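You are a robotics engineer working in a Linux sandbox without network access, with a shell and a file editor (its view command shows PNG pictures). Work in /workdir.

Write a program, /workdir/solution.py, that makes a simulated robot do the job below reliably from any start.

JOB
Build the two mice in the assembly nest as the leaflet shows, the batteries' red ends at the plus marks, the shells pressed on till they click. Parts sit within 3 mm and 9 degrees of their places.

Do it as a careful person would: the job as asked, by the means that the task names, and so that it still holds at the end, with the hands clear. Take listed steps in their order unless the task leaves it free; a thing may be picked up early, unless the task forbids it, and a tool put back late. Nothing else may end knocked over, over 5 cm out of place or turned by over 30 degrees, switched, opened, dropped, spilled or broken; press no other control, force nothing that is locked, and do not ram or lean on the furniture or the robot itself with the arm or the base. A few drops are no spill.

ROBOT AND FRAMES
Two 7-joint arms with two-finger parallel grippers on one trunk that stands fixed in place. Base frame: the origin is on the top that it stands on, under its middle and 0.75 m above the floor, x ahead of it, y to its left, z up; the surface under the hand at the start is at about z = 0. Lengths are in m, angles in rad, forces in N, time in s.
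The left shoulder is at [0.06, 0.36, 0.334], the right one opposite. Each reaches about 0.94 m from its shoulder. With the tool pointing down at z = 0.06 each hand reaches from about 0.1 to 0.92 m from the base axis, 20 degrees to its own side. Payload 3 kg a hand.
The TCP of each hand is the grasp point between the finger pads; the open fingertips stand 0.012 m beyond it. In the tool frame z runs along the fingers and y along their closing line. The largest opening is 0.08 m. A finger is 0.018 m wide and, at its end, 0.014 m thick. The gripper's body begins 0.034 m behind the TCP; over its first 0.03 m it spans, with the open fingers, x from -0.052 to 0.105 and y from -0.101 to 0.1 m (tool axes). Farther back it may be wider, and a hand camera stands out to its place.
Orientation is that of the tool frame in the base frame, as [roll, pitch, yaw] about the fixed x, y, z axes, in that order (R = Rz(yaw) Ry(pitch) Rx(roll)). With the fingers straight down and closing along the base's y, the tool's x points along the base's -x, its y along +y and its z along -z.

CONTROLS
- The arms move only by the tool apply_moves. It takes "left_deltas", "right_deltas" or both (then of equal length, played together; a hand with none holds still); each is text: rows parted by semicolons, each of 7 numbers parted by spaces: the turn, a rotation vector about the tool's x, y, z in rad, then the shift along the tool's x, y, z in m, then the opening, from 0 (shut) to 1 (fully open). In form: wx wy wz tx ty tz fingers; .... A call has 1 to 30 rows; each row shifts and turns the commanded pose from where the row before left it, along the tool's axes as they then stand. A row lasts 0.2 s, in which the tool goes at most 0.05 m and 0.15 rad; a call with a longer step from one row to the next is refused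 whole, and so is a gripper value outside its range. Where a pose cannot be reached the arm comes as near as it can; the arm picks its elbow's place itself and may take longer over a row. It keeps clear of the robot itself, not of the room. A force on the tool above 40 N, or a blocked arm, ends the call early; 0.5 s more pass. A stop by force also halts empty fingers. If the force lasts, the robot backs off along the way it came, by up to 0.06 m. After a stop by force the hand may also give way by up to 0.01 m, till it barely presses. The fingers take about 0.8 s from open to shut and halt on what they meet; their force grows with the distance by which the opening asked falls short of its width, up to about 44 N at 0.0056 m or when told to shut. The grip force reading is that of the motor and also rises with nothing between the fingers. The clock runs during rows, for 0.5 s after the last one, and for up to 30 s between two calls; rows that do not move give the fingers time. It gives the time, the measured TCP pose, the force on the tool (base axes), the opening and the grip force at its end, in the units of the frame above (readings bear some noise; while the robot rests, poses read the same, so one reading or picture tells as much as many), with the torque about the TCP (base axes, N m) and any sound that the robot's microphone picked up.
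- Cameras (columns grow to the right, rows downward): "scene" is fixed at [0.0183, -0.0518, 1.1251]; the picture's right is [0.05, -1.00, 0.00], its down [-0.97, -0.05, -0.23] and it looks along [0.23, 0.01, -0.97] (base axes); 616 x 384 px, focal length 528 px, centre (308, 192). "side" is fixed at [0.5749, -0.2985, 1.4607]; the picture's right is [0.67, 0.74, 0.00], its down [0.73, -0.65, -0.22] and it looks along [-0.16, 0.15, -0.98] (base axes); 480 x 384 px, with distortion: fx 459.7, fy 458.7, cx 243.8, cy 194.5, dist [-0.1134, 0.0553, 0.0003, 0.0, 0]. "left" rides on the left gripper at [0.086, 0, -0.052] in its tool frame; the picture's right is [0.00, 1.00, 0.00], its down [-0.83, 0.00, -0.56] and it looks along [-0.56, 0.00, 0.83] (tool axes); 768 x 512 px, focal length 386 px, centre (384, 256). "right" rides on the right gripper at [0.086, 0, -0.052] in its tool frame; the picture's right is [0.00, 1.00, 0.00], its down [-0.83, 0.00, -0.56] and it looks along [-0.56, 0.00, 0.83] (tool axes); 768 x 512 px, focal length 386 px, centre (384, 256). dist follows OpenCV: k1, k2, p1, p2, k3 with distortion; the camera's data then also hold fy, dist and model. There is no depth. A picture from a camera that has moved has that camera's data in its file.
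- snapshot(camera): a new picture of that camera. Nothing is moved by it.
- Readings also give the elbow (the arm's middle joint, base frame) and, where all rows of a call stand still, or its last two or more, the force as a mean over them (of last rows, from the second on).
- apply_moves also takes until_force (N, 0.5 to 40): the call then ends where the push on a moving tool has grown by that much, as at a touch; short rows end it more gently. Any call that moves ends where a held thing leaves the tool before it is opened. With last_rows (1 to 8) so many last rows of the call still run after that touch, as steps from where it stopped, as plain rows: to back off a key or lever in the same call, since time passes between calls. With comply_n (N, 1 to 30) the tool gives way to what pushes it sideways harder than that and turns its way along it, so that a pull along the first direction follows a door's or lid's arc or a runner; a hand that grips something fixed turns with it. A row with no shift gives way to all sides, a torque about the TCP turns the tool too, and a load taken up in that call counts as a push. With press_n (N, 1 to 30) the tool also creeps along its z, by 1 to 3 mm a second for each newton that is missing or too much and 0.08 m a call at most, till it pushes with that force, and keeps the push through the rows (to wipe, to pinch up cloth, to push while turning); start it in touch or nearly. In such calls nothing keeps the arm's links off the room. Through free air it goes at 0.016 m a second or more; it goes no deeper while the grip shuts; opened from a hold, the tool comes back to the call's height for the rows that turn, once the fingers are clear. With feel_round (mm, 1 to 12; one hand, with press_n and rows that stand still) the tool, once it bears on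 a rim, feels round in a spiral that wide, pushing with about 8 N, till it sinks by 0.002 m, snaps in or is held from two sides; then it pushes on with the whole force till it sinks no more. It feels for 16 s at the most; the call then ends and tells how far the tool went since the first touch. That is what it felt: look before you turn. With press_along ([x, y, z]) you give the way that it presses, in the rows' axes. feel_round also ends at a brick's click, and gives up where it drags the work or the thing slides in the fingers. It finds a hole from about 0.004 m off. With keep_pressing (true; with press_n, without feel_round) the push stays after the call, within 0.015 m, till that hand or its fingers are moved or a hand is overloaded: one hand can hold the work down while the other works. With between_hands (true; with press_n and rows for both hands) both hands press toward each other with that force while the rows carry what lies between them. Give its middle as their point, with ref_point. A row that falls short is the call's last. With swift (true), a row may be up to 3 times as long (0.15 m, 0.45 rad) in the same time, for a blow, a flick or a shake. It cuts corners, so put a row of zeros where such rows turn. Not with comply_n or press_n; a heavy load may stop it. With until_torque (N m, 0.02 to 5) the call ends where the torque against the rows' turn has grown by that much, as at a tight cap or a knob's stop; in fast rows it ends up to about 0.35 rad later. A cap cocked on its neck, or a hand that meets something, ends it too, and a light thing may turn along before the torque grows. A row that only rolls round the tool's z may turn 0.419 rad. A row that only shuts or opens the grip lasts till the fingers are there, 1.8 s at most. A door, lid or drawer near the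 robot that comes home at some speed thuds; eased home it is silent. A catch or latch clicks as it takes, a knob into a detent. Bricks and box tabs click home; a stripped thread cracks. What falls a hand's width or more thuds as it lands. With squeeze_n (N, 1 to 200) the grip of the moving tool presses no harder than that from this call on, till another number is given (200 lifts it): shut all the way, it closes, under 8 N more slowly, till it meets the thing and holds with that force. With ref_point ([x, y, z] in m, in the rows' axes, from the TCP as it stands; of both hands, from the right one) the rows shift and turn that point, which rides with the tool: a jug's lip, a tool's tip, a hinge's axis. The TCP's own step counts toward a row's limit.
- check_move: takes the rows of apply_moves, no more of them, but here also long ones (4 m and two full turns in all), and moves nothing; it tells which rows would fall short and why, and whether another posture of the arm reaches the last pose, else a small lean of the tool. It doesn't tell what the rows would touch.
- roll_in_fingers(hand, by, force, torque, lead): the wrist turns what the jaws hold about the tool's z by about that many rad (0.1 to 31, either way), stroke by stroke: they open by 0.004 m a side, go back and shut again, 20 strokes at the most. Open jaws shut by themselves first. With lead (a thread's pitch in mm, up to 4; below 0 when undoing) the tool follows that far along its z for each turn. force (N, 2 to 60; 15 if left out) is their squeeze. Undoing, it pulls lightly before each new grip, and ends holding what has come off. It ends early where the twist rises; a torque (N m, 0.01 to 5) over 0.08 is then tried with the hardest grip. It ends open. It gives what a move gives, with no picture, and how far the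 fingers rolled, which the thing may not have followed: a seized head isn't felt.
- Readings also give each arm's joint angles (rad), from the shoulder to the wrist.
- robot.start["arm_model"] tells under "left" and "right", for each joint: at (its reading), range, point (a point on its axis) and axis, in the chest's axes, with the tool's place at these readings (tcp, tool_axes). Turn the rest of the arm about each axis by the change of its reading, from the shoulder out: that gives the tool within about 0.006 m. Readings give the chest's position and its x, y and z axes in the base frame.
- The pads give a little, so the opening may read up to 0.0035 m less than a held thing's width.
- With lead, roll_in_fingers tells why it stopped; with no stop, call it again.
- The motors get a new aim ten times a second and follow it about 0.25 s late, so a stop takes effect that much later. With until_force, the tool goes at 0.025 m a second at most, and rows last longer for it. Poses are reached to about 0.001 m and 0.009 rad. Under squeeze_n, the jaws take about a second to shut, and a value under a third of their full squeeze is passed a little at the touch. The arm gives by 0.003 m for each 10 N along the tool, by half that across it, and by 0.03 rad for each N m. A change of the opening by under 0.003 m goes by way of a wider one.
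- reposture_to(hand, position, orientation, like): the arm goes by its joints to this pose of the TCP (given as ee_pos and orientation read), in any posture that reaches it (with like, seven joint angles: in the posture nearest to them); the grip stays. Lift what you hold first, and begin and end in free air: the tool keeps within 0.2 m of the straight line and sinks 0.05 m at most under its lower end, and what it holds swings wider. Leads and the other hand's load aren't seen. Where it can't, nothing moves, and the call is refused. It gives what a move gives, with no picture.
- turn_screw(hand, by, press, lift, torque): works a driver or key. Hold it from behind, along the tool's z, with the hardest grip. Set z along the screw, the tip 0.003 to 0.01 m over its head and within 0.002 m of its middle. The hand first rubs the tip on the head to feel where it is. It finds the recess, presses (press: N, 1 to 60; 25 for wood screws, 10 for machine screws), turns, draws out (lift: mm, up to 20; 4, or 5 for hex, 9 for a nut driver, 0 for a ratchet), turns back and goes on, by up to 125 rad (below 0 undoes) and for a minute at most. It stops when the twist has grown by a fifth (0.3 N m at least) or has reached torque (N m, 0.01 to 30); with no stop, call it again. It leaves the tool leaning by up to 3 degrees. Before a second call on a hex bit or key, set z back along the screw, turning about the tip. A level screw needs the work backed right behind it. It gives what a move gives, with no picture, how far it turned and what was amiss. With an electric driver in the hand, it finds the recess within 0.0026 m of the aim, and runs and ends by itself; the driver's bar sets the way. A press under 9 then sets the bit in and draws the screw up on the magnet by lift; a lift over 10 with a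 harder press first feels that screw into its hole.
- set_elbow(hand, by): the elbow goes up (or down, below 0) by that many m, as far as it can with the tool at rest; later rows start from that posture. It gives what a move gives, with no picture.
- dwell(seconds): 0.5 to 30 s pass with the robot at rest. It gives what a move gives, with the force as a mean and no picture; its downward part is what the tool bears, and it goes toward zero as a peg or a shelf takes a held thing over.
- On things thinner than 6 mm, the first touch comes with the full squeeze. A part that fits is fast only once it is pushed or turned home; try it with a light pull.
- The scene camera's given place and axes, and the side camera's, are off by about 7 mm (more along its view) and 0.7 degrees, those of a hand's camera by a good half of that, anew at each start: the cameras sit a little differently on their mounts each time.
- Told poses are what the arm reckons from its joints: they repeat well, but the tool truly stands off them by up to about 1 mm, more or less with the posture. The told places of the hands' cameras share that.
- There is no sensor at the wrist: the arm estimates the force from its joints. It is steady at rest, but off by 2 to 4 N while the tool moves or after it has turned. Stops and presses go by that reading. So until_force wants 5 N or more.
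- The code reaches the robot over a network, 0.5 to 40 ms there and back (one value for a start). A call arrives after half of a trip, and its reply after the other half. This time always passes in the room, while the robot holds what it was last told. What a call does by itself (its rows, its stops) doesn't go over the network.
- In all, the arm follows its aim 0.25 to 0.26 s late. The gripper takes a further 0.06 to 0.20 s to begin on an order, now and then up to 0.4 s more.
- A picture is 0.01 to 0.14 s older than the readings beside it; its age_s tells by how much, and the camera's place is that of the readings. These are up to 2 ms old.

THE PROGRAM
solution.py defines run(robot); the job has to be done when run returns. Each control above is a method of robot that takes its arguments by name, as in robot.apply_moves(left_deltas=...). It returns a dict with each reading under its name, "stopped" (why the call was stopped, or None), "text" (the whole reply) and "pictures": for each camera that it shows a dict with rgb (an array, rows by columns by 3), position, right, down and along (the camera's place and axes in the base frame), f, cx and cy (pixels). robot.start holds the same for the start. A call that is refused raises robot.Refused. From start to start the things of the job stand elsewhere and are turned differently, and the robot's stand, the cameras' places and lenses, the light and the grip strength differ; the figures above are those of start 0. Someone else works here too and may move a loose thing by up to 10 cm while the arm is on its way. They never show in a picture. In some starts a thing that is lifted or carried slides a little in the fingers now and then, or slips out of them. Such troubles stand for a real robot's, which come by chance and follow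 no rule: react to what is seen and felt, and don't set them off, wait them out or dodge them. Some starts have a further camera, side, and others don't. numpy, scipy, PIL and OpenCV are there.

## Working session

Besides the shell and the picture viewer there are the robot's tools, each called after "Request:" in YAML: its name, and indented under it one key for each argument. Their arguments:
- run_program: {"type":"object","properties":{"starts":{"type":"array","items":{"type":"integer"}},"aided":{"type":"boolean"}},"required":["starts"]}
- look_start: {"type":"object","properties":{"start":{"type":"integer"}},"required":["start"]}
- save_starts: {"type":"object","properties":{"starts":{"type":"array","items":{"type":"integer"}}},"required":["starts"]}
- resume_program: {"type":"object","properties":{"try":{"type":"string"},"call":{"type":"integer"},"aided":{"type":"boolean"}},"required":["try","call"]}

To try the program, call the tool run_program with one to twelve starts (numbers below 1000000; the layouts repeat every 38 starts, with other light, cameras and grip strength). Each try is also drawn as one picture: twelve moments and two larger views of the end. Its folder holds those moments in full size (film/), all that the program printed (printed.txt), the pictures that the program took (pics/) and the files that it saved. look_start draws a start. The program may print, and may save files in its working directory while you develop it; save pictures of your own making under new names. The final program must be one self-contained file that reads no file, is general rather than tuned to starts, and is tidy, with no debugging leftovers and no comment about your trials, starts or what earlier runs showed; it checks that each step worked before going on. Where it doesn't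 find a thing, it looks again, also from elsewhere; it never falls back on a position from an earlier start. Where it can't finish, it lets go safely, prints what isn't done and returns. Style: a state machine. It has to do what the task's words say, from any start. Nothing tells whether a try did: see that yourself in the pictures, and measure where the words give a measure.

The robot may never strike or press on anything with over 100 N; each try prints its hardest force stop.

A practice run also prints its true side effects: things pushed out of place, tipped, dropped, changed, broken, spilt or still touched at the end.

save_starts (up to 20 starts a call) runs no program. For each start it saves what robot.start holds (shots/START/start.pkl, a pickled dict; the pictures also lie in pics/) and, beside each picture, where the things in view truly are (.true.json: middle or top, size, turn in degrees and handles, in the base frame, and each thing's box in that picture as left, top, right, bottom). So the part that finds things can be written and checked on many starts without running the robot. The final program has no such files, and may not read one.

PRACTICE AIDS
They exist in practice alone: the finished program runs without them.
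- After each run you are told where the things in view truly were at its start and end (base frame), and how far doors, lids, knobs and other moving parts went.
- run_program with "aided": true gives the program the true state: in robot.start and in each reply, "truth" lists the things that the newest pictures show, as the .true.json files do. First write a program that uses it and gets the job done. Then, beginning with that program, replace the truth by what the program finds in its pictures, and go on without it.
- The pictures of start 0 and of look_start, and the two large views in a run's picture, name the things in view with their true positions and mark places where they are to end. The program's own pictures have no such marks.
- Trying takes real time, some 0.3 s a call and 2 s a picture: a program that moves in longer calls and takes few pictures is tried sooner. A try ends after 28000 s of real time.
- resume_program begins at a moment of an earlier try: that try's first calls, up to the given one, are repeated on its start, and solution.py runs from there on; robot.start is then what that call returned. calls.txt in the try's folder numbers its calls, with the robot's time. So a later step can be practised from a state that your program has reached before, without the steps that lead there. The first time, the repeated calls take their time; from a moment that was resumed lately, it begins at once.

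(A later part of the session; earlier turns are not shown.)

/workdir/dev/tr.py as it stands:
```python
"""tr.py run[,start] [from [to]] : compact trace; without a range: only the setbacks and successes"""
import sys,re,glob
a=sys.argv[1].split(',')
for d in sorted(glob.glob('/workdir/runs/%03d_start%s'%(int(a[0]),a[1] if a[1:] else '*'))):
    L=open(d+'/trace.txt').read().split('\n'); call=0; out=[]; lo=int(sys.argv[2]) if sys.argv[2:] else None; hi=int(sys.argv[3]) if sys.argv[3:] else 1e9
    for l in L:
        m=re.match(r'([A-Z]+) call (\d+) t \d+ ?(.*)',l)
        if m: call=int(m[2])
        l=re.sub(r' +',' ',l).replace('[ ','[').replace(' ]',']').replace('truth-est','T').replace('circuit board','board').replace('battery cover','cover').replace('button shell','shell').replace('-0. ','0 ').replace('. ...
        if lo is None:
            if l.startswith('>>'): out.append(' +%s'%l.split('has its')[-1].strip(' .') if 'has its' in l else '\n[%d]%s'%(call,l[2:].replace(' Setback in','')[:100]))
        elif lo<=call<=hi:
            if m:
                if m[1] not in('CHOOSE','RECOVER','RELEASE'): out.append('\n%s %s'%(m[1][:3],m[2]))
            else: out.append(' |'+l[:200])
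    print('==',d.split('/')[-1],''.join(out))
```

```bash
cd /workdir/dev; cat src/i_plan.py; cat trace_run.py
```

```text
# ---------------------------------------------------------------- choosing arms, grips and places

CARRY = HEADROOM + 0.012    # the height at which a load's lowest point travels
DETOUR = 6                  # the cost of setting a part down and gripping it anew
FUSSY = 8                   # how much more a grip's cost counts when the part is to be seated from it
LEVEL = 100 * DEG           # the fingers always point further down than this
SHOVE = 0.065               # how far a part is pushed out of a tight place


@dataclass(eq=False)
class Reach:
    """How an arm brings its tool down to a pose, to pick a part up, put it down, press it or push it."""
    arm: Arm
    pose: np.ndarray
    rise: float                 # how far above the pose the arm arrives and leaves
    cost: float
    gap: float                  # how much wider than what they hold the fingers open
    joints: np.ndarray = None   # the posture up there
    grip: Grip = None
    host: Thing = None          # what the part is put on, if not on the bench
    place: np.ndarray = None    # the part's pose on the host, or on the bench
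    colour: str = None          # the mouse that it is seated in
    drop: float = 0.0           # how far above that place the fingers must let go
    push: np.ndarray = None     # the motion that follows, if the part is pushed

    @property
    def raised(self):
        return shift(z=self.rise) @ self.pose

    @property
    def stations(self):
        return [self.raised, self.pose] + ([] if self.push is None else [self.push @ self.pose])

    @property
    def target(self):
        return self.host.pose @ self.place if self.host else self.place


@functools.cache
def finger_points(opening):
    mesh = fingers_mesh(opening)
    points = np.vstack([np.linspace(a, b, int(np.linalg.norm(b - a) / 0.003) + 2) for a, b in mesh.points[mesh.edges]])
    return np.unique(points[points[:, 2] > -0.036].round(4), axis=0)


def fingers_at(pose, opening):
    return apply(pose, finger_points(round(opening / MM)))


def gripping(part, grip):
    """The tool's pose for a grip on a part, raised a little if the fingertips would touch the bench."""
    pose = part.pose @ grip.tool
    return shift(z=np.clip(0.8 * MM - fingers_at(pose, grip.span)[:, 2].min(), 0, 2 * MM)) @ pose


def finger_cost(pose, width, gap, things):
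    """How tight it is for the fingers at a pose, shut on a part and opened by a gap; infinite if they touch something."""
    points = np.vstack([fingers_at(pose, width), fingers_at(pose, width + gap)])
    room, side_room = clearance(np.stack([points, points + 3 * MM * UP]), 0, things + [TABLE], 4 * MM)
    return 2 - side_room / (2 * MM) if room > 0.3 * MM else np.inf


def rise_for(tool, part):
    return max(CARRY - min(part.points[:, 2].min(), tool[2, 3] - TIP), 0.035)


class Planner:
    def __init__(self, space, bench):
        self.space, self.bench = space, bench
        self.spoilt = Counter()     # what has gone wrong with this step so far, as extra cost

    def _posed(self, reaches, things):
        """Those reaches that an arm can make, each with its best posture, cheapest first."""
        found = []
        for arm in self.space.arms:
            own = [reach for reach in reaches if reach.arm is arm]
            if not own:
                continue
            joints, strain = arm.postures(np.array([reach.stations for reach in own]))
            smooth = np.abs(np.diff(joints, axis=1)).max((1, 3)) < 0.6
            cost = np.where(smooth, strain.max(1), np.inf)
            which, kind = np.nonzero(np.isfinite(cost))
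            room = self.space.body_room(arm, joints[which, :, kind], things + [TABLE], self.space.other(arm).rest).min(-1)
            cost[which, kind] += np.where(room > 0.003, 40 * (MARGIN - room) + 500 * np.maximum(0.0055 - room, 0), np.inf)
            found += [replace(reach, joints=joints[k, 0, cost[k].argmin()], cost=reach.cost + cost[k].min())
                      for k, reach in enumerate(own) if np.isfinite(cost[k].min())]
        return sorted(found, key=lambda reach: reach.cost)

    def _in_the_way(self, things, point):
        return nearby(things + self.space.stands + self.space.berths + self.space.tall, point, 0.06)

    # ------------------------------------------------------------ picking up

    def picks(self, part, others, costs):
        """Ways to pick a part up, by its grips with a cost between two bounds."""
        reaches, close = [], self._in_the_way(others, part.centre)
        for grip in part.kind.grips:
            if costs[0] <= grip.cost < costs[1] and lean(part.pose @ grip.tool) > LEVEL:
                pose = gripping(part, grip)
                cost, gap = min((finger_cost(pose, grip.span, gap, close) + extra, gap) for gap, extra in ((0.012, 0), (0.006, 0.6)))
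                reaches += [Reach(arm, pose, rise_for(pose, part), cost + grip.cost + self.spoilt[arm, grip], gap, grip=grip)
                            for arm in self.space.arms if np.isfinite(cost)]
        return self._posed(reaches, others + [part])

    def fetch(self, part, colours, without=None):
        """The best way to pick a part up for seating in one of these mice, or for setting it aside; or None."""
        others = [thing for thing in self.bench.around(part.centre, 0.3, part) if thing is not without]
        options = []
        for costs in itertools.pairwise((0, 0.5, 1.5, 2.5, np.inf)):
            for pick in self.picks(part, others, costs)[:12]:
                if not options or pick.cost + FUSSY * pick.grip.cost < min(total for total, _, _ in options):
                    seating = self.seating(pick.arm, part, pick.grip.held, pick.grip.width, colours)
                    options += [(pick.cost + seating.cost + FUSSY * pick.grip.cost, pick, True)] if seating else []
                options.append((pick.cost + self.detour(part), pick, False))
            options.sort(key=lambda option: option[0])
            while options and options[0][0] < costs[1] + self.detour(part) + 1:
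                total, pick, direct = options.pop(0)
                if direct or self.standing(pick.arm, part, pick.grip.held, pick.grip.width):
                    return replace(pick, cost=total)
        return None

    def detour(self, part):
        return DETOUR * (3 if part.kind is WHEEL else 1) + self.spoilt[part.kind]

    # ------------------------------------------------------------ putting down

    def _placings(self, arm, part, held, width, goals):
        """Ways to put a held part down; each goal is a host, a pose on it and a mouse's colour."""
        kind, reaches = part.kind, []
        held = upright(kind, held, -UP)
        for host, place, colour in goals:
            goal = replace(part, pose=place if host is None else host.pose @ place)
            pose = goal.pose @ inverse(held)
            if lean(pose) < LEVEL:
                continue
            fall = 0 if host else max(MM - fingers_at(pose, width)[:, 2].min(), 0)
            drop, gap = (kind.drop, 0.004) if colour and kind.drop else (fall, 0.008)
            pose = shift(z=drop) @ pose
            cost = finger_cost(pose, width, gap, self.bench.around(goal.centre, 0.06, part)) + self.spoilt[arm, colour]
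            if np.isfinite(cost) and fall < 0.008:
                reaches.append(Reach(arm, pose, rise_for(pose, goal), cost, gap, host=host, place=place, colour=colour, drop=drop))
        return self._posed(reaches, self.bench.around(self.bench.nest.centre, 1, part))

    def seating(self, arm, part, held, width, colours):
        """The best way to seat a held part in one of these mice, or None."""
        goals = [(self.bench.mice.get(colour, self.bench.nest), part.kind.seat @ twin, colour)
                 for colour in colours for twin in part.kind.twins]
        return next(iter(self._placings(arm, part, held, width, goals)), None)

    def _free_spots(self, arm, part):
        """Spots on the bench with room for a part, within easy reach of this arm and of one that reaches the nest."""
        nest = self.bench.nest.centre
        spots = np.array([(x, nest[1] + y, 0.004) for x in np.arange(0.14, 0.6, 0.02) for y in np.arange(-0.48, 0.49, 0.02)])
        things = self.bench.around(nest, 1, part) + self.space.stands + self.space.berths + self.space.tall
        room = clearance(spots[:, None], part.mesh.radius, things, 0.05)

        def stretch(arm, points):
            return np.maximum(np.abs(np.linalg.norm((points - arm.shoulder)[..., :2], axis=-1) - 0.51) - 0.17, 0)

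        cost = 60 * (0.05 - room) + np.linalg.norm(spots - nest, axis=1) + 20 * stretch(arm, spots)
        cost += 20 * np.min([stretch(other, spots) + stretch(other, nest) for other in self.space.arms], axis=0)
        cost[room < 0.005] = np.inf
        for _ in range(6):
            best = spots[cost.argmin()]
            if np.isfinite(cost.min()):
                yield best[:2]
            cost[np.linalg.norm(spots - best, axis=1) < 0.07] = np.inf

    def standing(self, arm, part, held, width):
        """The best way to set a held part down where it can be picked up well, or None."""
        kind, fallback = part.kind, None
        if kind is WHEEL:
            wheels = [wheel for wheel in self.bench.of(WHEEL) if wheel is not part]
            goals = [(holder, CRADLE @ twin, None) for holder in self.bench.of(HOLDER) for twin in EITHER_WAY
                     if not any(overlap(holder, wheel) for wheel in wheels)]
            for reach in self._placings(arm, part, held, width, goals):
                return reach
        spots = list(self._free_spots(arm, part))
        for rest in (*kind.rests, *TOPPLES, *kind.falls):
            lying = resting(part.mesh, rest)
            for spot in spots:
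                goals = [(None, shift(*spot) @ turn("z", yaw) @ lying @ twin, None)
                         for yaw in range(0, 360, 45) for twin in kind.twins[:1 if rest is FLAT else 2]]
                for reach in self._placings(arm, part, held, width, goals)[:3]:
                    after = replace(part, pose=reach.place @ inverse(lying) @ resting(part.mesh, FLAT) if rest in TOPPLES else reach.place)
                    picks = self.picks(after, self.bench.around(after.centre, 0.2, part), (0, SURE))
                    if any(self._serves_nest(pick.arm) for pick in picks):
                        return reach
                    fallback = fallback or reach
            if fallback:
                return fallback
        return None

    def _serves_nest(self, arm):
        poses = [self.bench.nest.pose @ shift(x, y, 0.04) @ DOWN for x in (-0.035, 0.027) for y in COLOURS.values()]
        return np.isfinite(arm.postures(np.array(poses))[1].min(1)).all()

    def destination(self, arm, grip, colours):
        """Where the part in this hand goes next."""
        seating = self.seating(arm, arm.load, arm.grip, grip.width, colours)
        if seating and seating.cost + FUSSY * grip.cost < self.detour(arm.load):
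            return seating
        return self.standing(arm, arm.load, arm.grip, grip.width) or seating

    def pressing(self, shell, colour):
        """The best way to set two fingertips on the dome of a shell that lies on its seat, or None."""
        mouse, x = self.bench.mice[colour], 0.022 * np.sign(shell.mesh.centre[0])
        poses = [mouse.pose @ shell.kind.seat @ shift(x, 0, shell.mesh.high[2] + TIP) @ twin @ DOWN for twin in EITHER_WAY]
        reaches = [Reach(arm, pose, rise_for(pose, shell), self.spoilt[arm, colour], 0.012, host=mouse, place=shell.kind.seat, colour=colour)
                   for arm in self.space.arms for pose in poses]
        return next(iter(self._posed(reaches, self.bench.around(shell.centre, 1))), None)

    # ------------------------------------------------------------ parts that can't be gripped as they lie

    def burden(self, part):
        """A part that lies on this one, or None."""
        return next((other for other in self.bench.parts if other.kind is not WHEEL and other.centre[2] > part.centre[2] + MM
                     and other.mesh.radius < part.mesh.radius and lies_over(other, part)), None)

    def neighbours(self, part):
        """The parts round this one that could be moved away, nearest first."""
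        others = [other for other in nearby(self.bench.parts, part.centre, 0.1) if other is not part and other.kind is not WHEEL]
        return [other for other in sorted(others, key=lambda other: np.linalg.norm(other.centre - part.centre)) if self.fetch(other, ())]

    def _pushes(self, part, others, angle):
        """Ways to push a part toward a heading with the sides of the fingertips, best of all spread apart behind its middle."""
        frame = shift(*part.centre[:2], max(part.points[:, 2].min(), 0)) @ turn("z", angle)
        outline, way = apply(inverse(frame), part.points), frame[:3, 0]
        close, breadth, push = self._in_the_way(others, part.centre), np.ptp(outline[:, 1]), shift(*way * SHOVE)
        poses = np.concatenate([shift(outline[:, 0].min() - 0.012, side * 0.3 * breadth) @ fingertip_poses() for side in (0, -1, 1)])
        spread = (np.abs(poses[:, 1, 1]) > 0.9) & (np.abs(poses[:, 2, 1]) < 0.1) & (np.abs(poses[:, 1, 3]) < 0.1 * breadth)
        costs = 1 - spread + 4 * np.abs(poses[:, 1, 3]) / breadth + (1 + poses[:, 2, 2])
        poses = frame @ poses
        balls = apply(np.array([poses, push @ poses]), HAND_BALLS[:, :3])
        room = clearance(balls, HAND_BALLS[:, 3], close + self.space.fixed + [TABLE], 0.01).min(0)
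        steps, reaches = np.arange(0.03, -0.04, -0.002)[:, None, None] * way, []
        for k in np.argsort(costs - 400 * room)[:40]:
            gap = 0.45 * breadth * spread[k]
            points = fingers_at(poses[k], gap)[::3]
            touching = clearance(np.vstack([points, points + 0.006 * UP]) + steps, 0, [part], 0.004) < 0.002
            pose = shift(*steps[min(np.flatnonzero(touching).max(initial=0) + 1, len(steps) - 1), 0]) @ poses[k]
            cost = max(finger_cost(shift(*way * SHOVE * share) @ pose, gap, 0, close) for share in (0, 0.33, 0.67, 1))
            reaches += [Reach(arm, pose, rise_for(pose, part), cost + costs[k] + self.spoilt[arm, angle], gap, push=push)
                        for arm in self.space.arms if np.isfinite(cost)]
        return self._posed(reaches, others)

    def shove(self, part, colours):
        """The best way to push a part out of a tight place, and whether it should then be fit to grip."""
        others = self.bench.around(part.centre, 0.3, part)
        walls, points = self.space.fixed + self.space.tall, part.points + 2 * MM * UP
        start = clearance(points, 0, others + walls, 0.003)
        headings = []
        for angle in range(0, 360, 20):
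            way = turn("z", angle)[:3, 0] * SHOVE
            if clearance(points + np.array([0.33, 0.67, 1.2])[:, None, None] * way, 0, others + walls).min() >= start:
                headings.append((clearance((part.centre + way)[None], 0, walls + self.space.berths, 0.2)
                                 + clearance((part.centre + way)[None], 0, others, 0.06), angle))
        fallback = None
        for _, angle in sorted(headings, reverse=True):
            for reach in self._pushes(part, others, angle)[:1]:
                if self.fetch(replace(part, pose=reach.push @ part.pose), colours, part):
                    return reach, True
                fallback = fallback or reach
        return fallback, False

    def remedy(self, part, colours):
        """For a part that can't be gripped: a neighbour to set aside, a way to push it, or None."""
        others = self.neighbours(part)
        for other in others:
            if self.fetch(part, colours, other):
                return other
        shove, promising = self.shove(part, colours)
        return shove if promising or not others else others[0]
"""logging wrapper: trace.txt, rec.pkl (calls+replies), fits.pkl (what was fitted in which picture)"""
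import built as S, dbg, pickle, time, os, sys, numpy as np, traceback, builtins, cv2
dbg.bind(S); d6=dbg.d6
np.set_printoptions(suppress=True,linewidth=200,precision=1)
class Rec:
    def __init__(s,robot,log): s.r=robot; s.start=robot.start; s.Refused=robot.Refused; s.calls=[]; s.log=log; s.pics=0; s.truth=None; s.wait=0
    def __getattr__(s,k):
        f=getattr(s.r,k)
        def g(**kw):
            t=time.time()
            try: r=f(**kw)
            except s.Refused as e: s.calls.append((k,kw,str(e))); s.log('   REFUSED',k,kw.get('hand'),np.round(kw.get('position',0),3)*1e3,e); raise
            s.wait+=time.time()-t; q=dict(r); q['real']=time.time()-t
            if k=='snapshot':
                s.pics+=1; s.truth=r.get('truth'); q['pictures']={c:{**p,'rgb':cv2.imencode('.png',p['rgb'])[1]} for c,p in r['pictures'].items()}
            s.calls.append((k,kw,q))
            if r.get('stopped') and 'force on the tool changed' not in r['stopped'] or r.get('heard'): s.log('   call',len(s.calls),k,r.get('stopped'),r.get('heard'))
            return r
        return g
def run(robot,out='.',quiet=True,hook=None):
    f=open(out+'/trace.txt','w'); T0=time.time(); fits=[]; cur=['']; setbacks=[]
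    def log(*a): builtins.print(*a,file=f,flush=True)
    def pr(*a):
        log('>>',*a)
        if not str(a[0]).startswith('The white mouse has') and not str(a[0]).startswith('The blue mouse has'): setbacks.append('[%d] %s'%(len(rec.calls),str(a[0])[:110]))
    S.print=pr; rec=Rec(robot,log); job=S.Job(rec); J=S.Job
    def tr(t):
        c=[u for u in rec.truth or [] if u['name']==dbg.TN.get(t.kind.name) and 'centre' in u]
        if not c: return ''
        u=min(c,key=lambda u:np.linalg.norm(u['centre']-t.centre)); return 'truth-est %s tilt %s/%.0f'%((u['centre']-t.centre)*1e3,u['tilt'],np.degrees(S.lean(t.pose)))
    def keep(tag,t,view,others=()): fits.append((rec.pics,cur[0]+' '+tag,t.kind.name,t.mesh if t in job.bench.mice.values() else None,t.pose.copy(),view.pose,job.arm.pose,job.arm.width,[(o.kind.name,o.pose.copy()) for o in others]))
    def refit(thing,view,slack,reaches,also=()):
        p=thing.pose; J.refit(job,thing,view,slack,reaches,also); log('   refit',thing.kind.name,d6(p,thing.pose),'%.2f'%thing.score,'pic',rec.pics,tr(thing)); keep('refit',thing,view,also)
    def measure(view):
        g=job.arm.grip; r=J.measure_grip(job,view); s=S.step_of(job.arm.grip@S.inverse(g)); c=job.part.mesh.centre
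        log('   grip',(S.apply(job.arm.grip,c)-S.apply(g,c))*1e3,np.degrees(s[3:]),'moved %.1f score %.2f w %.1f'%(r*1e3,job.part.score,job.arm.width*1e3),'pic',rec.pics,tr(job.part)); keep('held',job.part,view); return r
    def refresh(view,point,reach,stale=()):
        r=J.refresh(job,view,point,reach,stale); log('   found','; '.join('%s %.2f'%(t.kind.name,t.score) for t in r),'pic',rec.pics)
        for t in r: keep('found',t,view)
        return r
    job.refit,job.measure_grip,job.refresh=refit,measure,refresh
    def wrap(name):
        def g():
            cur[0]=name; log(name.upper(),'call',len(rec.calls),'t %.0f'%(time.time()-T0),job.part.kind.name if job.part and name not in('choose','search') else '')
            try: return getattr(J,name)(job)
            finally:
                if name=='plan' and job.pick and job.pick.push is not None: log('   shove',job.pick.arm.name,job.pick.push[:3,3]*1e3,job.pick.pose[:3,3]*1e3,job.pick.pose[:3,2],job.pick.gap)
                elif name=='plan' and job.pick: log('   pick',job.pick.arm.name,'grip %d cost %.1f total %.1f gap %.0f'%(job.part.kind.grips.index(job.pick.grip),job.pick.grip.cost,job.pick.cost,job.pick.gap*1e3),job.part.centre*1e3,job.colours,job.pick.joints,tr(job.part))
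                if name=='inspect' and job.put: log('   put',job.put.colour,'cost %.1f'%job.put.cost,job.put.pose[:3,3]*1e3,job.put.joints)
                if name=='lower': log('   lowered',d6(job.goal(),job.arm.pose),'F',job.arm.force,job.rig.sounds)
                if name=='survey': log('   things','; '.join('%s %.2f'%(t.kind.name,t.score) for t in job.bench.things))
        return g
    for st in S.State:
        if st.name!='DONE': setattr(job,st.name.lower(),wrap(st.name.lower()))
    try: hook(job,log) if hook else job.run()
    except Exception: log(traceback.format_exc()); setbacks.append(traceback.format_exc()[-500:])
    finally:
        if out=='.': pickle.dump((robot.start,rec.calls),open('rec.pkl','wb'))
        pickle.dump(fits,open(out+'/fits.pkl','wb'))
        builtins.print('\n'.join(setbacks[:5]+setbacks[5:][-2:]),'| real %.0fs wait %.0fs'%(time.time()-T0,rec.wait))
```

Request:
run_program:
  starts: [1,2,3,9]
  aided: true

```text
start 1: the program ran to its end; ended at 953 s after 570 calls; force stops 0; side effects: none; picture: runs/025_start1/film.png
truly, at the start (base frame, m): white mouse base middle [0.431, 0.248, 0.008], turned -75.0 degrees; circuit board middle [0.25, 0.345, 0.022], turned 163.0 degrees; scroll wheel middle [0.228, 0.265, 0.026], turned -116.0 degrees; red-tipped battery middle [0.507, 0.361, 0.005], turned -24.0 degrees; small receiver middle [0.312, 0.501, 0.009], turned 120.0 degrees; blue mouse base middle [0.224, -0.009, 0.008], turned 68.0 degrees; circuit board middle [0.269, 0.004, 0.021], turned 64.0 degrees; scroll wheel middle [0.408, -0.213, 0.026], turned -92.0 degrees; red-tipped battery middle [0.499, -0.358, 0.005], turned -83.0 degrees; small receiver middle [0.476, 0.143, 0.009], turned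 115.0 degrees; white button shell middle [0.407, 0.359, 0.015], turned -82.0 degrees; white battery cover middle [0.37, 0.492, 0.015], turned -102.0 degrees; blue button shell middle [0.559, -0.181, 0.015], turned -60.0 degrees; blue battery cover middle [0.142, -0.207, 0.015], turned 171.0 degrees; leaflet middle [0.619, 0.09, 0.133], turned -90.0 degrees; parts holder middle [0.408, -0.213, 0.014], turned -92.0 degrees
truly, at the end (base frame, m): white mouse base middle [0.364, 0.146, 0.028], turned -90.0 degrees; circuit board middle [0.384, 0.146, 0.039], turned -90.0 degrees; scroll wheel middle [0.392, 0.036, 0.045], turned 89.0 degrees; red-tipped battery middle [0.349, 0.036, 0.033], turned -90.0 degrees; small receiver middle [0.329, 0.145, 0.037], turned -90.0 degrees; blue mouse base middle [0.365, 0.036, 0.028], turned -90.0 degrees; circuit board middle [0.384, 0.036, 0.039], turned -90.0 degrees; scroll wheel middle [0.391, 0.146, 0.045], turned 90.0 degrees; red-tipped battery middle [0.348, 0.146, 0.033], turned -90.0 degrees; small receiver middle [0.33, 0.036, 0.037], turned -90.0 degrees; white button shell middle [0.392, 0.146, 0.042], turned -90.0 degrees; white battery cover middle [0.338, 0.146, 0.042], turned -90.0 degrees; blue button shell middle [0.392, 0.036, 0.042], turned -90.0 degrees; blue battery cover middle [0.338, 0.036, 0.042], turned -91.0 degrees
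[70] Setback in ALIGN: the blue base has shifted in the fingers
[180] Setback in ALIGN: the right arm was stopped: stopped (right hand): the held thing left the tool; the commanded
[570] Both mice are built. | real 938s wait 846s

start 2: the program ran to its end; ended at 813 s after 492 calls; force stops 0; side effects: none; picture: runs/025_start2/film.png
truly, at the start (base frame, m): white mouse base middle [0.443, 0.104, 0.008], turned -101.0 degrees; circuit board middle [0.283, 0.299, 0.022], turned -153.0 degrees; scroll wheel middle [0.271, 0.216, 0.026], turned -90.0 degrees; red-tipped battery middle [0.486, 0.32, 0.005], turned -136.0 degrees; small receiver middle [0.07, 0.164, 0.009], turned 98.0 degrees; blue mouse base middle [0.213, -0.048, 0.008], turned 3.0 degrees; circuit board middle [0.391, -0.254, 0.009], turned -109.0 degrees; scroll wheel middle [0.183, -0.231, 0.026], turned -90.0 degrees; red-tipped battery middle [0.307, -0.203, 0.005], turned -158.0 degrees; small receiver middle [0.281, -0.292, 0.009], turned -29.0 degrees; white button shell middle [0.502, 0.244, 0.015], turned -167.0 degrees; white battery cover middle [0.362, 0.227, 0.015], turned 75.0 degrees; blue button shell middle [0.435, -0.366, 0.015], turned -86.0 degrees; blue battery cover middle [0.448, -0.455, 0.015], turned 173.0 degrees; leaflet middle [0.619, -0.06, 0.133], turned -90.0 degrees; parts holder middle [0.182, -0.231, 0.014], turned -90.0 degrees
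truly, at the end (base frame, m): white mouse base middle [0.365, -0.005, 0.028], turned -90.0 degrees; circuit board middle [0.384, -0.116, 0.039], turned -90.0 degrees; scroll wheel middle [0.393, -0.005, 0.045], turned -90.0 degrees; red-tipped battery middle [0.349, -0.116, 0.033], turned -90.0 degrees; small receiver middle [0.331, -0.006, 0.037], turned -90.0 degrees; blue mouse base middle [0.365, -0.116, 0.028], turned -90.0 degrees; circuit board middle [0.384, -0.005, 0.039], turned -90.0 degrees; scroll wheel middle [0.392, -0.116, 0.045], turned 90.0 degrees; red-tipped battery middle [0.35, -0.005, 0.033], turned -90.0 degrees; small receiver middle [0.33, -0.116, 0.037], turned -90.0 degrees; white button shell middle [0.393, -0.005, 0.042], turned -90.0 degrees; white battery cover middle [0.339, -0.005, 0.042], turned -90.0 degrees; blue button shell middle [0.392, -0.116, 0.042], turned -90.0 degrees; blue battery cover middle [0.338, -0.116, 0.042], turned -90.0 degrees
[68] Setback in ALIGN: the white base has shifted in the fingers
[402] Setback in GRASP: the right arm was stopped: stopped in row 6 (right hand): the held thing left the tool; the 
[492] Both mice are built. | real 807s wait 734s

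start 3: the program ran to its end; ended at 842 s after 515 calls; force stops 0; side effects: none; picture: runs/025_start3/film.png
truly, at the start (base frame, m): white mouse base middle [0.556, 0.427, 0.008], turned -169.0 degrees; circuit board middle [0.16, 0.238, 0.009], turned -160.0 degrees; scroll wheel middle [0.274, 0.3, 0.026], turned -94.0 degrees; red-tipped battery middle [0.424, 0.38, 0.005], turned -14.0 degrees; small receiver middle [0.46, 0.292, 0.009], turned 175.0 degrees; blue mouse base middle [0.225, 0.007, 0.008], turned -4.0 degrees; circuit board middle [0.461, 0.004, 0.013], turned -103.0 degrees; scroll wheel middle [0.164, -0.184, 0.026], turned -67.0 degrees; red-tipped battery middle [0.383, -0.207, 0.005], turned 173.0 degrees; small receiver middle [0.308, -0.185, 0.009], turned -145.0 degrees; white button shell middle [0.2, 0.139, 0.015], turned 30.0 degrees; white battery cover middle [0.404, 0.218, 0.015], turned 100.0 degrees; blue button shell middle [0.454, -0.321, 0.015], turned -94.0 degrees; blue battery cover middle [0.464, -0.421, 0.015], turned 137.0 degrees; leaflet middle [0.619, 0.05, 0.133], turned -89.0 degrees; parts holder middle [0.274, 0.3, 0.014], turned -94.0 degrees
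truly, at the end (base frame, m): white mouse base middle [0.365, 0.095, 0.028], turned -88.0 degrees; circuit board middle [0.384, 0.096, 0.039], turned -87.0 degrees; scroll wheel middle [0.392, 0.096, 0.045], turned -90.0 degrees; red-tipped battery middle [0.35, -0.015, 0.033], turned -90.0 degrees; small receiver middle [0.33, 0.094, 0.037], turned -88.0 degrees; blue mouse base middle [0.365, -0.014, 0.028], turned -90.0 degrees; circuit board middle [0.384, -0.015, 0.039], turned -90.0 degrees; scroll wheel middle [0.393, -0.015, 0.045], turned 90.0 degrees; red-tipped battery middle [0.349, 0.094, 0.033], turned -88.0 degrees; white button shell middle [0.392, 0.096, 0.042], turned -90.0 degrees; white battery cover middle [0.339, 0.094, 0.042], turned -89.0 degrees; blue button shell middle [0.393, -0.015, 0.042], turned -90.0 degrees; blue battery cover middle [0.339, -0.014, 0.042], turned -90.0 degrees
[235] Setback in ALIGN: the left arm was stopped: stopped (left hand): the held thing left the tool; the commanded p
[428] Setback in ALIGN: the blue button shell has shifted in the fingers
[498] Setback in ALIGN: the white battery cover has shifted in the fingers
[515] Both mice are built. | real 828s wait 752s

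start 9: the program ran to its end; ended at 1147 s after 625 calls; force stops 0; side effects: none; picture: runs/025_start9/film.png
truly, at the start (base frame, m): white mouse base middle [0.303, 0.241, 0.008], turned -59.0 degrees; circuit board middle [0.276, 0.454, 0.009], turned -105.0 degrees; scroll wheel middle [0.148, 0.172, 0.026], turned -107.0 degrees; red-tipped battery middle [0.177, -0.119, 0.005], turned -41.0 degrees; small receiver middle [0.222, 0.051, 0.009], turned 123.0 degrees; blue mouse base middle [0.436, -0.142, 0.008], turned -75.0 degrees; circuit board middle [0.164, -0.189, 0.009], turned -146.0 degrees; scroll wheel middle [0.273, -0.201, 0.026], turned -93.0 degrees; red-tipped battery middle [0.385, -0.25, 0.005], turned -121.0 degrees; small receiver middle [0.286, -0.098, 0.004], turned -52.0 degrees; white button shell middle [0.517, 0.332, 0.015], turned 71.0 degrees; white battery cover middle [0.503, 0.433, 0.015], turned -179.0 degrees; blue button shell middle [0.464, -0.261, 0.015], turned 83.0 degrees; blue battery cover middle [0.218, -0.024, 0.015], turned 31.0 degrees; leaflet middle [0.608, -0.001, 0.133], turned -90.0 degrees; parts holder middle [0.273, -0.201, 0.014], turned -93.0 degrees
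truly, at the end (base frame, m): white mouse base middle [0.364, 0.095, 0.028], turned -90.0 degrees; circuit board middle [0.384, 0.095, 0.039], turned -90.0 degrees; scroll wheel middle [0.391, 0.095, 0.045], turned -90.0 degrees; red-tipped battery middle [0.349, -0.015, 0.033], turned -90.0 degrees; small receiver middle [0.329, 0.095, 0.037], turned -90.0 degrees; blue mouse base middle [0.364, -0.015, 0.028], turned -90.0 degrees; circuit board middle [0.383, -0.015, 0.039], turned -90.0 degrees; scroll wheel middle [0.391, -0.015, 0.045], turned 90.0 degrees; red-tipped battery middle [0.348, 0.095, 0.033], turned -90.0 degrees; small receiver middle [0.329, -0.015, 0.037], turned 90.0 degrees; white button shell middle [0.517, 0.332, 0.015], turned 71.0 degrees; white battery cover middle [0.503, 0.433, 0.015], turned -179.0 degrees; blue button shell middle [0.464, -0.261, 0.015], turned 83.0 degrees; blue battery cover middle [0.401, 0.26, 0.015], turned -90.0 degrees
[251] Setback in GRASP: the battery doesn't show where it lay
[343] Setback in GRASP: the receiver doesn't show where it lay
[384] Setback in GRASP: the receiver doesn't show where it lay
[412] Setback in GRASP: the receiver doesn't show where it lay
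[425] Setback in GRASP: the receiver doesn't show where it lay
[623] Setback in CHECK: the receiver doesn't seem to sit in its place
[625] Not built in: the blue mouse's receiver, the white mouse's white button shell, the blue mouse's blue button sh | real 1101s wait 903s
```

```bash
cd /workdir; cd dev; python tr.py 25,9 225 625 | cut -c1-220 | head -230
```

```text
== 025_start9 
INS 228 | grip [0 0 0] [0.1 -0.1 -0.2] moved 0.1 score 0.62 w 5.6 pic 43 T [0.1 -0.2 0.2] tilt 9/0 | put white cost 0.0 [392.5 95.1 60.9] [0.9 0.4 0 2.2 0 0.6 -2.2]
ALI 229 | grip [0.1 0.1 0] [0 0 -0] moved 0.1 score 0.43 w 5.6 pic 44 T [-0.3 -0.3 -0.2] tilt 9/0 | refit white base [-0.3 -0.1 -0.1 0.1 -0.2 -0.2] 0.64 pic 44 T [0.6 0 -5.3] tilt 0/0
LOW 234 | lowered [-0.3 -0.2 -0.6 0 -0.2 -0.1] F [-0.2 0.2 1.3] []
CHE 238 | refit white base [0.1 -0.1 0.1 -0.1 -0.1 0.2] 0.67 pic 45 T [-0.4 0.1 -5.4] tilt 0/0 | refit wheel [-0.1 0.1 0.1 -0.2 0 -0.2] 0.64 pic 45 T [-0.3 -0.1 -0] tilt 9/0 |>> The white mouse has its wheel.
EXA 241 | found blue cover 1.44; battery 1.50 pic 46
PLA 246 | pick left grip 1 cost 0.0 total 0.3 gap 12 [176.5 -119.7 5] ['white', 'blue'] [1.3 0.3 0 2.4 0 0.4 0.6] T [0.5 0.7 -0] tilt 0/0
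GRA 246 | refit battery [0.1 0 0 0 0 -0.1] 0.00 pic 47 T [-48.6 -34.4 -0] tilt 119/0 |>> Setback in GRASP: the battery doesn't show where it lay
EXA 252 | found holder 1.09; battery 1.56 pic 48
PLA 257 | pick left grip 1 cost 0.0 total 1.0 gap 12 [127.9 -153.8 5.1] ['white', 'blue'] [1.2 0.4 0.2 2.3 -0.1 0.5 0.1] T [0.1 -0.2 -0.1] tilt 119/0
GRA 257 | refit battery [0.4 -0.2 0 0 0 -0.2] 0.84 pic 49 T [-0.3 -0.1 -0] tilt 119/0
INS 267 | grip [0.3 0 -0] [0 -0.2 0.1] moved 0.3 score 0.67 w 9.2 pic 50 T [-0.5 -0.1 0.2] tilt 119/0 | put blue cost 0.1 [349.2 -14.8 48.8] [0.9 0.3 0 2.5 0 0.4 -0.7]
ALI 268 | grip [0.2 -0.1 -0.1] [0 0.1 0.2] moved 0.3 score 0.46 w 9.2 pic 51 T [0 -0.5 -0.5] tilt 119/1 | refit blue base [0.8 -0.2 0.4 -0.3 -0.2 -0.4] 0.38 pic 51 T [0.1 0.4 -10.1] tilt 0/0
LOW 273 | lowered [-0.2 -0.2 -3.5 -0.2 0.1 0.1] F [0.4 -0.3 3] []
CHE 277 | refit blue base [-1.5 -0.5 -0.6 -0.3 -0.3 1.2] 0.41 pic 52 T [-0.3 0.7 -9.4] tilt 0/0 | refit battery [0.4 0.3 0.2 0.3 0 0.2] 0.44 pic 52 T [0.3 -0.2 0.1] tilt 120/0 |>> The blue mouse has its battery.
EXA 281 | found blue shell 1.33; battery 1.62 pic 53
PLA 285 | pick left grip 1 cost 0.0 total 0.5 gap 12 [385.3 -249.1 5.1] ['white'] [1.1 0.7 0 1.6 0 0.8 -1] T [-0.3 -0.9 -0.1] tilt 0/0
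GRA 285 | refit battery [0 -0.8 0 0 0 0] 0.82 pic 54 T [0.1 -0.3 -0] tilt 0/0
INS 294 | grip [0.3 0 0.1] [0 -0.3 0.1] moved 0.3 score 0.44 w 9.2 pic 55 T [0.1 -0.2 -0.4] tilt 1/0 | put white cost 0.1 [348.4 94.5 48.2] [0.8 0.1 -0.1 2.7 0 0.3 -0.8]
ALI 295 | grip [0 0 0] [0 -0.1 0.2] moved 0.1 score 0.41 w 9.2 pic 56 T [0.2 -0.4 0.5] tilt 1/0 | refit white base [0.1 0 0.1 -0.2 0.1 -0.3] 0.47 pic 56 T [-0.5 0.1 -9.7] tilt 0/0
LOW 299 | lowered [-0.4 0.4 -4.6 0.1 0.2 0.1] F [1.3 0.6 0.3] []
CHE 303 | refit white base [-0.5 0 0.4 -0.1 0.2 -0] 0.50 pic 57 T [-0.1 0.1 -10.1] tilt 0/0 | refit battery [-0.1 0 -0.5 0.2 0 0.7] 0.48 pic 57 T [0.1 0.3 0.1] tilt 30/0 |>> The white mouse has its battery.
EXA 306 | found blue cover 1.54; receiver 1.51 pic 58
PLA 310 | pick right grip 24 cost 0.0 total 0.1 gap 12 [222.2 51.3 9.1] ['white', 'blue'] [1.2 0.2 0 2.6 0 0.4 0.6] T [-0.2 -0.3 -0.1] tilt 0/0
GRA 310 | refit receiver [1.1 -0.2 0 0 0 0] 0.95 pic 59 T [0.9 0.1 -0] tilt 0/0
INS 320 | grip [0 -0.1 0.1] [-0.1 -1 -0] moved 0.2 score 0.90 w 15.2 pic 60 T [0.3 0.6 -0.1] tilt 0/1 | put white cost 0.0 [329.2 94.9 49.6] [1.1 0.4 0 2.3 0 0.5 -2.1]
ALI 321 | grip [-0.2 0 0.1] [0 -0.3 -0.1] moved 0.2 score 0.61 w 15.2 pic 61 T [0.2 -0.1 0.5] tilt 1/0 | refit white base [-0.1 0.3 -0.7 0.1 -0.1 0.4] 0.64 pic 61 T [0 -0.2 -9.4] tilt 0/0
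LOW 326 | lowered [0.1 -0.2 -0.3 0 0.1 -0.1] F [-1.7 1 1.3] []
CHE 330 | refit white base [0 -0.1 0.1 0 0.1 -0.1] 0.66 pic 62 T [0 -0.1 -9.5] tilt 0/0 | refit receiver [0.1 0.2 0.1 -0.1 -0.1 0.2] 0.86 pic 62 T [-0.1 -0.3 0.2] tilt 0/0 |>> The white mouse has its receiver.
EXA 333 | found holder 1.14; receiver 1.23 pic 63
PLA 337 | pick left grip 75 cost 1.5 total 8.3 gap 12 [289.5 -95.2 9.1] ['blue'] [1.4 0.3 -0.2 2.5 0 0 -2.9] T [-3.5 -2.8 -5.1] tilt 90/0
GRA 337 | refit receiver [-1.1 -0.1 0 0 0 -0.3] 0.20 pic 64 T [-4.3 -3.5 -5.1] tilt 90/0 |>> Setback in GRASP: the receiver doesn't show where it lay
EXA 344 | found holder 1.22; blue cover 1.37; receiver 1.32 pic 65
PLA 349
EXA 349 | found blue cover 1.66; receiver 1.19 pic 66
PLA 351 | pick left grip 0 cost 0.0 total 6.5 gap 12 [217.3 -23.6 15.3] [] [1.2 0.1 0 2.7 0 0.3 -3] T [0.7 -0.4 -0.3] tilt 0/1
GRA 351 | refit blue cover [0.7 -0.4 -0.1 0 0 -0.4] 0.50 pic 67 T [0.9 -1.1 -0.3] tilt 0/1
INS 361 | grip [1.2 0 0.3] [0.1 -1.4 -0.3] moved 1.7 score 0.67 w 56.4 pic 68 T [-0.6 0.4 0.6] tilt 0/0 | put None cost 0.0 [418.3 260.3 13.5] [0.2 0.1 0.1 2.8 0 0.3 0.3]
ALI 362 | grip [0.1 0 0.1] [-0.2 -0.5 -0.2] moved 0.3 score 0.59 w 56.1 pic 69 T [0 0.5 0.9] tilt 0/1
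LOW 367 | lowered [0.2 0 -0.1 0 -0.1 -0.2] F [-1.2 -0.5 -1.7] []
EXA 373 | found holder 1.21; receiver 1.19 pic 70
PLA 378 | pick left grip 51 cost 1.5 total 8.4 gap 12 [289.2 -93.9 9.1] ['blue'] [1.3 0.3 -0.2 2.5 0 0 0.2] T [-3.2 -4.1 -5.1] tilt 90/0
GRA 378 | refit receiver [-1 0.4 0 0 0 0.1] 0.20 pic 71 T [-4.2 -4.3 -5.1] tilt 90/0 |>> Setback in GRASP: the receiver doesn't show where it lay
EXA 385 | found holder 1.26; receiver 1.27 pic 72
PLA 390 | shove left [-61.1 22.2 0] [307.7 -106.8 17.2] [0.2 0.3 -0.9] 0.0
SHO 390
EXA 401 | found holder 1.06; receiver 1.36 pic 73
PLA 406 | pick left grip 0 cost 0.0 total 1.8 gap 6 [244.2 -97.6 9.1] ['blue'] [1.2 0.3 0 2.4 0 0.4 -0.7] T [-1.2 -5.4 -5.1] tilt 81/0
GRA 406 | refit receiver [-0.9 -0.8 0 0 0 -0.1] 0.22 pic 74 T [-0.8 -6.6 -5.1] tilt 81/0 |>> Setback in GRASP: the receiver doesn't show where it lay
EXA 413 | found holder 1.09; receiver 1.48 pic 75
PLA 418 | pick left grip 6 cost 0.7 total 7.4 gap 12 [244 -97.9 9.1] ['blue'] [1.7 0.4 -0.5 2.3 0 0.7 -0.7] T [-1 -5.1 -5.1] tilt 81/0
GRA 418 | refit receiver [1.4 0.5 0 0 0 -0.5] 0.24 pic 76 T [-0.9 -3.6 -5.1] tilt 81/0 |>> Setback in GRASP: the receiver doesn't show where it lay
EXA 426 | found holder 1.07; receiver 1.48 pic 77
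PLA 432 | pick left grip 6 cost 0.7 total 8.0 gap 12 [244.5 -98.5 9.1] ['blue'] [1.7 0.4 -0.5 2.3 0 0.7 -0.7] T [-1.5 -4.5 -5.1] tilt 81/0
GRA 432 | refit receiver [1.1 0.6 0 0 0 -0.5] 0.29 pic 78 T [-1.6 -3.3 -5.1] tilt 81/0 |>> Setback in GRASP: the receiver doesn't show where it lay
EXA 440 | found holder 1.05; receiver 1.41 pic 79
PLA 446 | pick right grip 33 cost 1.1 total 7.9 gap 12 [244.5 -98.5 9] ['blue'] [1 0.1 0 2.6 -0.1 1 -0.1] T [-1.5 -4.5 -5] tilt 81/0
GRA 446 | refit receiver [3.1 0.4 0 0 0 -0.2] 0.46 pic 80 T [-0.8 -1.5 -5] tilt 81/0 |>> Setback in GRASP: the fingers shut to 0.0 mm on the receiver
EXA 455 | found holder 1.08; receiver 1.44 pic 81
PLA 457 | pick left grip 30 cost 0.7 total 8.2 gap 12 [244.3 -98.5 9] ['blue'] [0.5 0.5 0.7 2.2 -0.6 0.9 -3.4] T [-1.3 -4.5 -5] tilt 80/0
GRA 457 | refit receiver [4.9 0.7 -0.2 0 0 -0.4] 0.39 pic 82 T [-0.1 0.4 -4.8] tilt 80/0 |>> Setback in GRASP: the fingers met something 4 mm above the receiver
EXA 467 | found holder 1.09; receiver 1.48 pic 83
PLA 472 | pick left grip 12 cost 1.1 total 8.2 gap 12 [244 -98.7 9.1] ['blue'] [1.3 0.5 0 2.1 -0.3 1.1 -0.4] T [-1 -4.3 -5.1] tilt 80/0
GRA 472 | refit receiver [2.3 -0.3 0 0 0 -0.1] 0.11 pic 84 T [0 -2.2 -5.1] tilt 80/0 |>> Setback in GRASP: the receiver doesn't show where it lay
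EXA 479 | found holder 1.07; receiver 1.51 pic 85
PLA 484 | pick left grip 33 cost 1.1 total 8.3 gap 12 [244.4 -98.1 9.1] ['blue'] [0 0.6 1 2.6 0.3 -0.1 1.8] T [-1.4 -4.9 -5.1] tilt 80/0
GRA 484 | refit receiver [1.5 -0.5 0 0 0 -0.2] 0.33 pic 86 T [-0.4 -3.7 -5.1] tilt 80/0
INS 494 | grip [0.2 0 4.6] [-0.6 8 0.6] moved 5.6 score 0.56 w 14.9 pic 87 T [-0.9 -0.6 -1.4] tilt 81/8 | put None cost 0.5 [221.4 40.5 26.5] [-0.4 0.3 1.3 2.7 0 0.6 0.9]
ALI 495 | grip [0.1 0 0] [-0.1 0 0.1] moved 0.1 score 0.52 w 14.9 pic 88 T [-1 0.4 -1.4] tilt 73/0
LOW 498 | lowered [-1.1 -0.1 2.6 -0.2 -0.1 0.1] F [0.9 -1.1 0.7] []
EXA 504 | found receiver 1.45 pic 89
PLA 509 | pick right grip 24 cost 0.0 total 0.0 gap 12 [224.4 41.2 9.1] ['blue'] [1.2 0.2 0 2.6 0 0.4 1.2] T [-4.4 -1.2 -5.1] tilt 80/0
GRA 509 | refit receiver [3.6 0.5 -0.1 0 0 0.1] 0.30 pic 90 T [-0.9 -0.6 -5] tilt 80/0 |>> Setback in GRASP: the receiver doesn't show where it lay
EXA 515 | found receiver 1.45 pic 91
PLA 519 | pick right grip 0 cost 0.0 total 0.0 gap 12 [224.8 40.7 9.1] ['blue'] [1.2 0.2 0 2.6 0 0.4 -2] T [-4.8 -0.7 -5.1] tilt 80/0
GRA 519 | refit receiver [-0.7 -1.3 0 0 0 -0.3] 0.19 pic 92 T [-5.5 -2 -5.1] tilt 80/0 |>> Setback in GRASP: the receiver doesn't show where it lay
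EXA 527 | found receiver 1.39 pic 93
PLA 531 | pick left grip 24 cost 0.0 total 0.1 gap 12 [224.5 41 9.1] ['blue'] [1.1 0 0 2.9 0 0.3 1.1] T [-4.5 -1 -5.1] tilt 80/0
GRA 531 | refit receiver [3.3 0.2 -0.1 0 0 0.5] 0.30 pic 94 T [-1.1 -0.8 -5] tilt 80/0 |>> Setback in GRASP: the fingers shut to 0.0 mm on the receiver
EXA 543 | found receiver 1.42 pic 95
PLA 548 | pick right grip 24 cost 0.0 total 0.5 gap 12 [224.8 39.9 9] ['blue'] [1.2 0.2 0 2.6 0 0.4 1.2] T [-4.8 -0.9 -5] tilt 90/0
GRA 548 | refit receiver [3.6 0.1 -0.1 0 0 -0.2] 0.30 pic 96 T [-1.2 -0.7 -4.9] tilt 90/0 |>> Setback in GRASP: the fingers shut to 0.0 mm on the receiver
EXA 560 | found receiver 1.43 pic 97
PLA 564 | pick right grip 0 cost 0.0 total 0.5 gap 12 [224.9 40.2 9.1] ['blue'] [1.2 0.2 0 2.6 0 0.4 1.2] T [-4.9 -1.2 -5.1] tilt 90/0
GRA 564 | refit receiver [-3.9 0 -0.1 0 0 0.2] 0.30 pic 98 T [-1 -1.1 -5] tilt 90/0 |>> Setback in GRASP: the receiver doesn't show where it lay
EXA 570 | found receiver 1.40 pic 99
PLA 574 | pick right grip 96 cost 1.0 total 10.1 gap 12 [219.2 39.4 3.8] ['blue'] [1.2 0.2 -0.1 2.6 0 0.3 1.2] T [0.8 -0.4 0.2] tilt 90/89
GRA 574 | refit receiver [-0.1 0 0.3 0.3 1.2 0] 0.91 pic 100 T [0.5 -0.4 0.3] tilt 90/91
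INS 583 | grip [0 -0.2 -0.1] [0.1 -0.7 -0.3] moved 0.3 score 0.83 w 15.2 pic 101 T [0.6 0.7 0.1] tilt 90/90 | put None cost 0.1 [383.8 -143.2 13.1] [0.5 0.1 0.1 2.8 0 0.3 1.4]
ALI 584 | grip [0 -0.1 -0] [-0.1 0.1 -0.1] moved 0.1 score 0.81 w 15.2 pic 102 T [0.3 0 0] tilt 90/90
LOW 589 | lowered [0.1 0.5 0.2 0 0.2 0] F [-0.8 0.5 0.5] []
EXA 595 | found receiver 1.44 pic 103
PLA 599 | pick left grip 102 cost 0.1 total 2.1 gap 12 [379.4 -137.8 3.8] ['blue'] [0.8 1.1 0.2 1.1 0 1.8 0.2] T [0.6 -1.2 0.2] tilt 80/90
GRA 599 | refit receiver [0.5 0.2 0.7 0.5 -1.6 -0.1] 0.66 pic 104 T [0.1 -0.7 0.4] tilt 80/88
INS 610 | grip [0 0 -0.1] [0.1 -0.9 -0.2] moved 0.2 score 0.62 w 14.9 pic 105 T [0.3 -0.5 0.4] tilt 80/87 | put blue cost 0.8 [340.1 -15.8 49] [-0.1 0.7 0.9 2.1 0 1.1 -2.3]
ALI 611 | grip [0 0 -0] [0 0 -0] moved 0.0 score 0.00 w 14.9 pic 106 T [0.4 -0.2 0.5] tilt 7/0 | refit blue base [0.3 0.5 0.5 0.1 0 -0.1] 0.31 pic 106 T [-0.6 0.2 -10] tilt 0/0
LOW 616 | lowered [1.1 -0.4 -0.8 -0.1 -0.1 -0.1] F [0.2 1.3 2.5] []
CHE 620 | refit blue base [-0.8 0 -0.1 0 0.1 -0.3] 0.32 pic 107 T [0.2 0.2 -9.9] tilt 0/0 | refit receiver [0 0 0 0 0 -0] 0.00 pic 107 T [0.2 0.2 -0.1] tilt 0/0 |>> Setback in CHECK: the receiver doesn't seem to sit in i
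FIN 623 |>> Not built in: the blue mouse's receiver, the white mouse's white shell, the blue mouse's blue shell, the white mouse's white cover, the blue mouse's blue cover |
```

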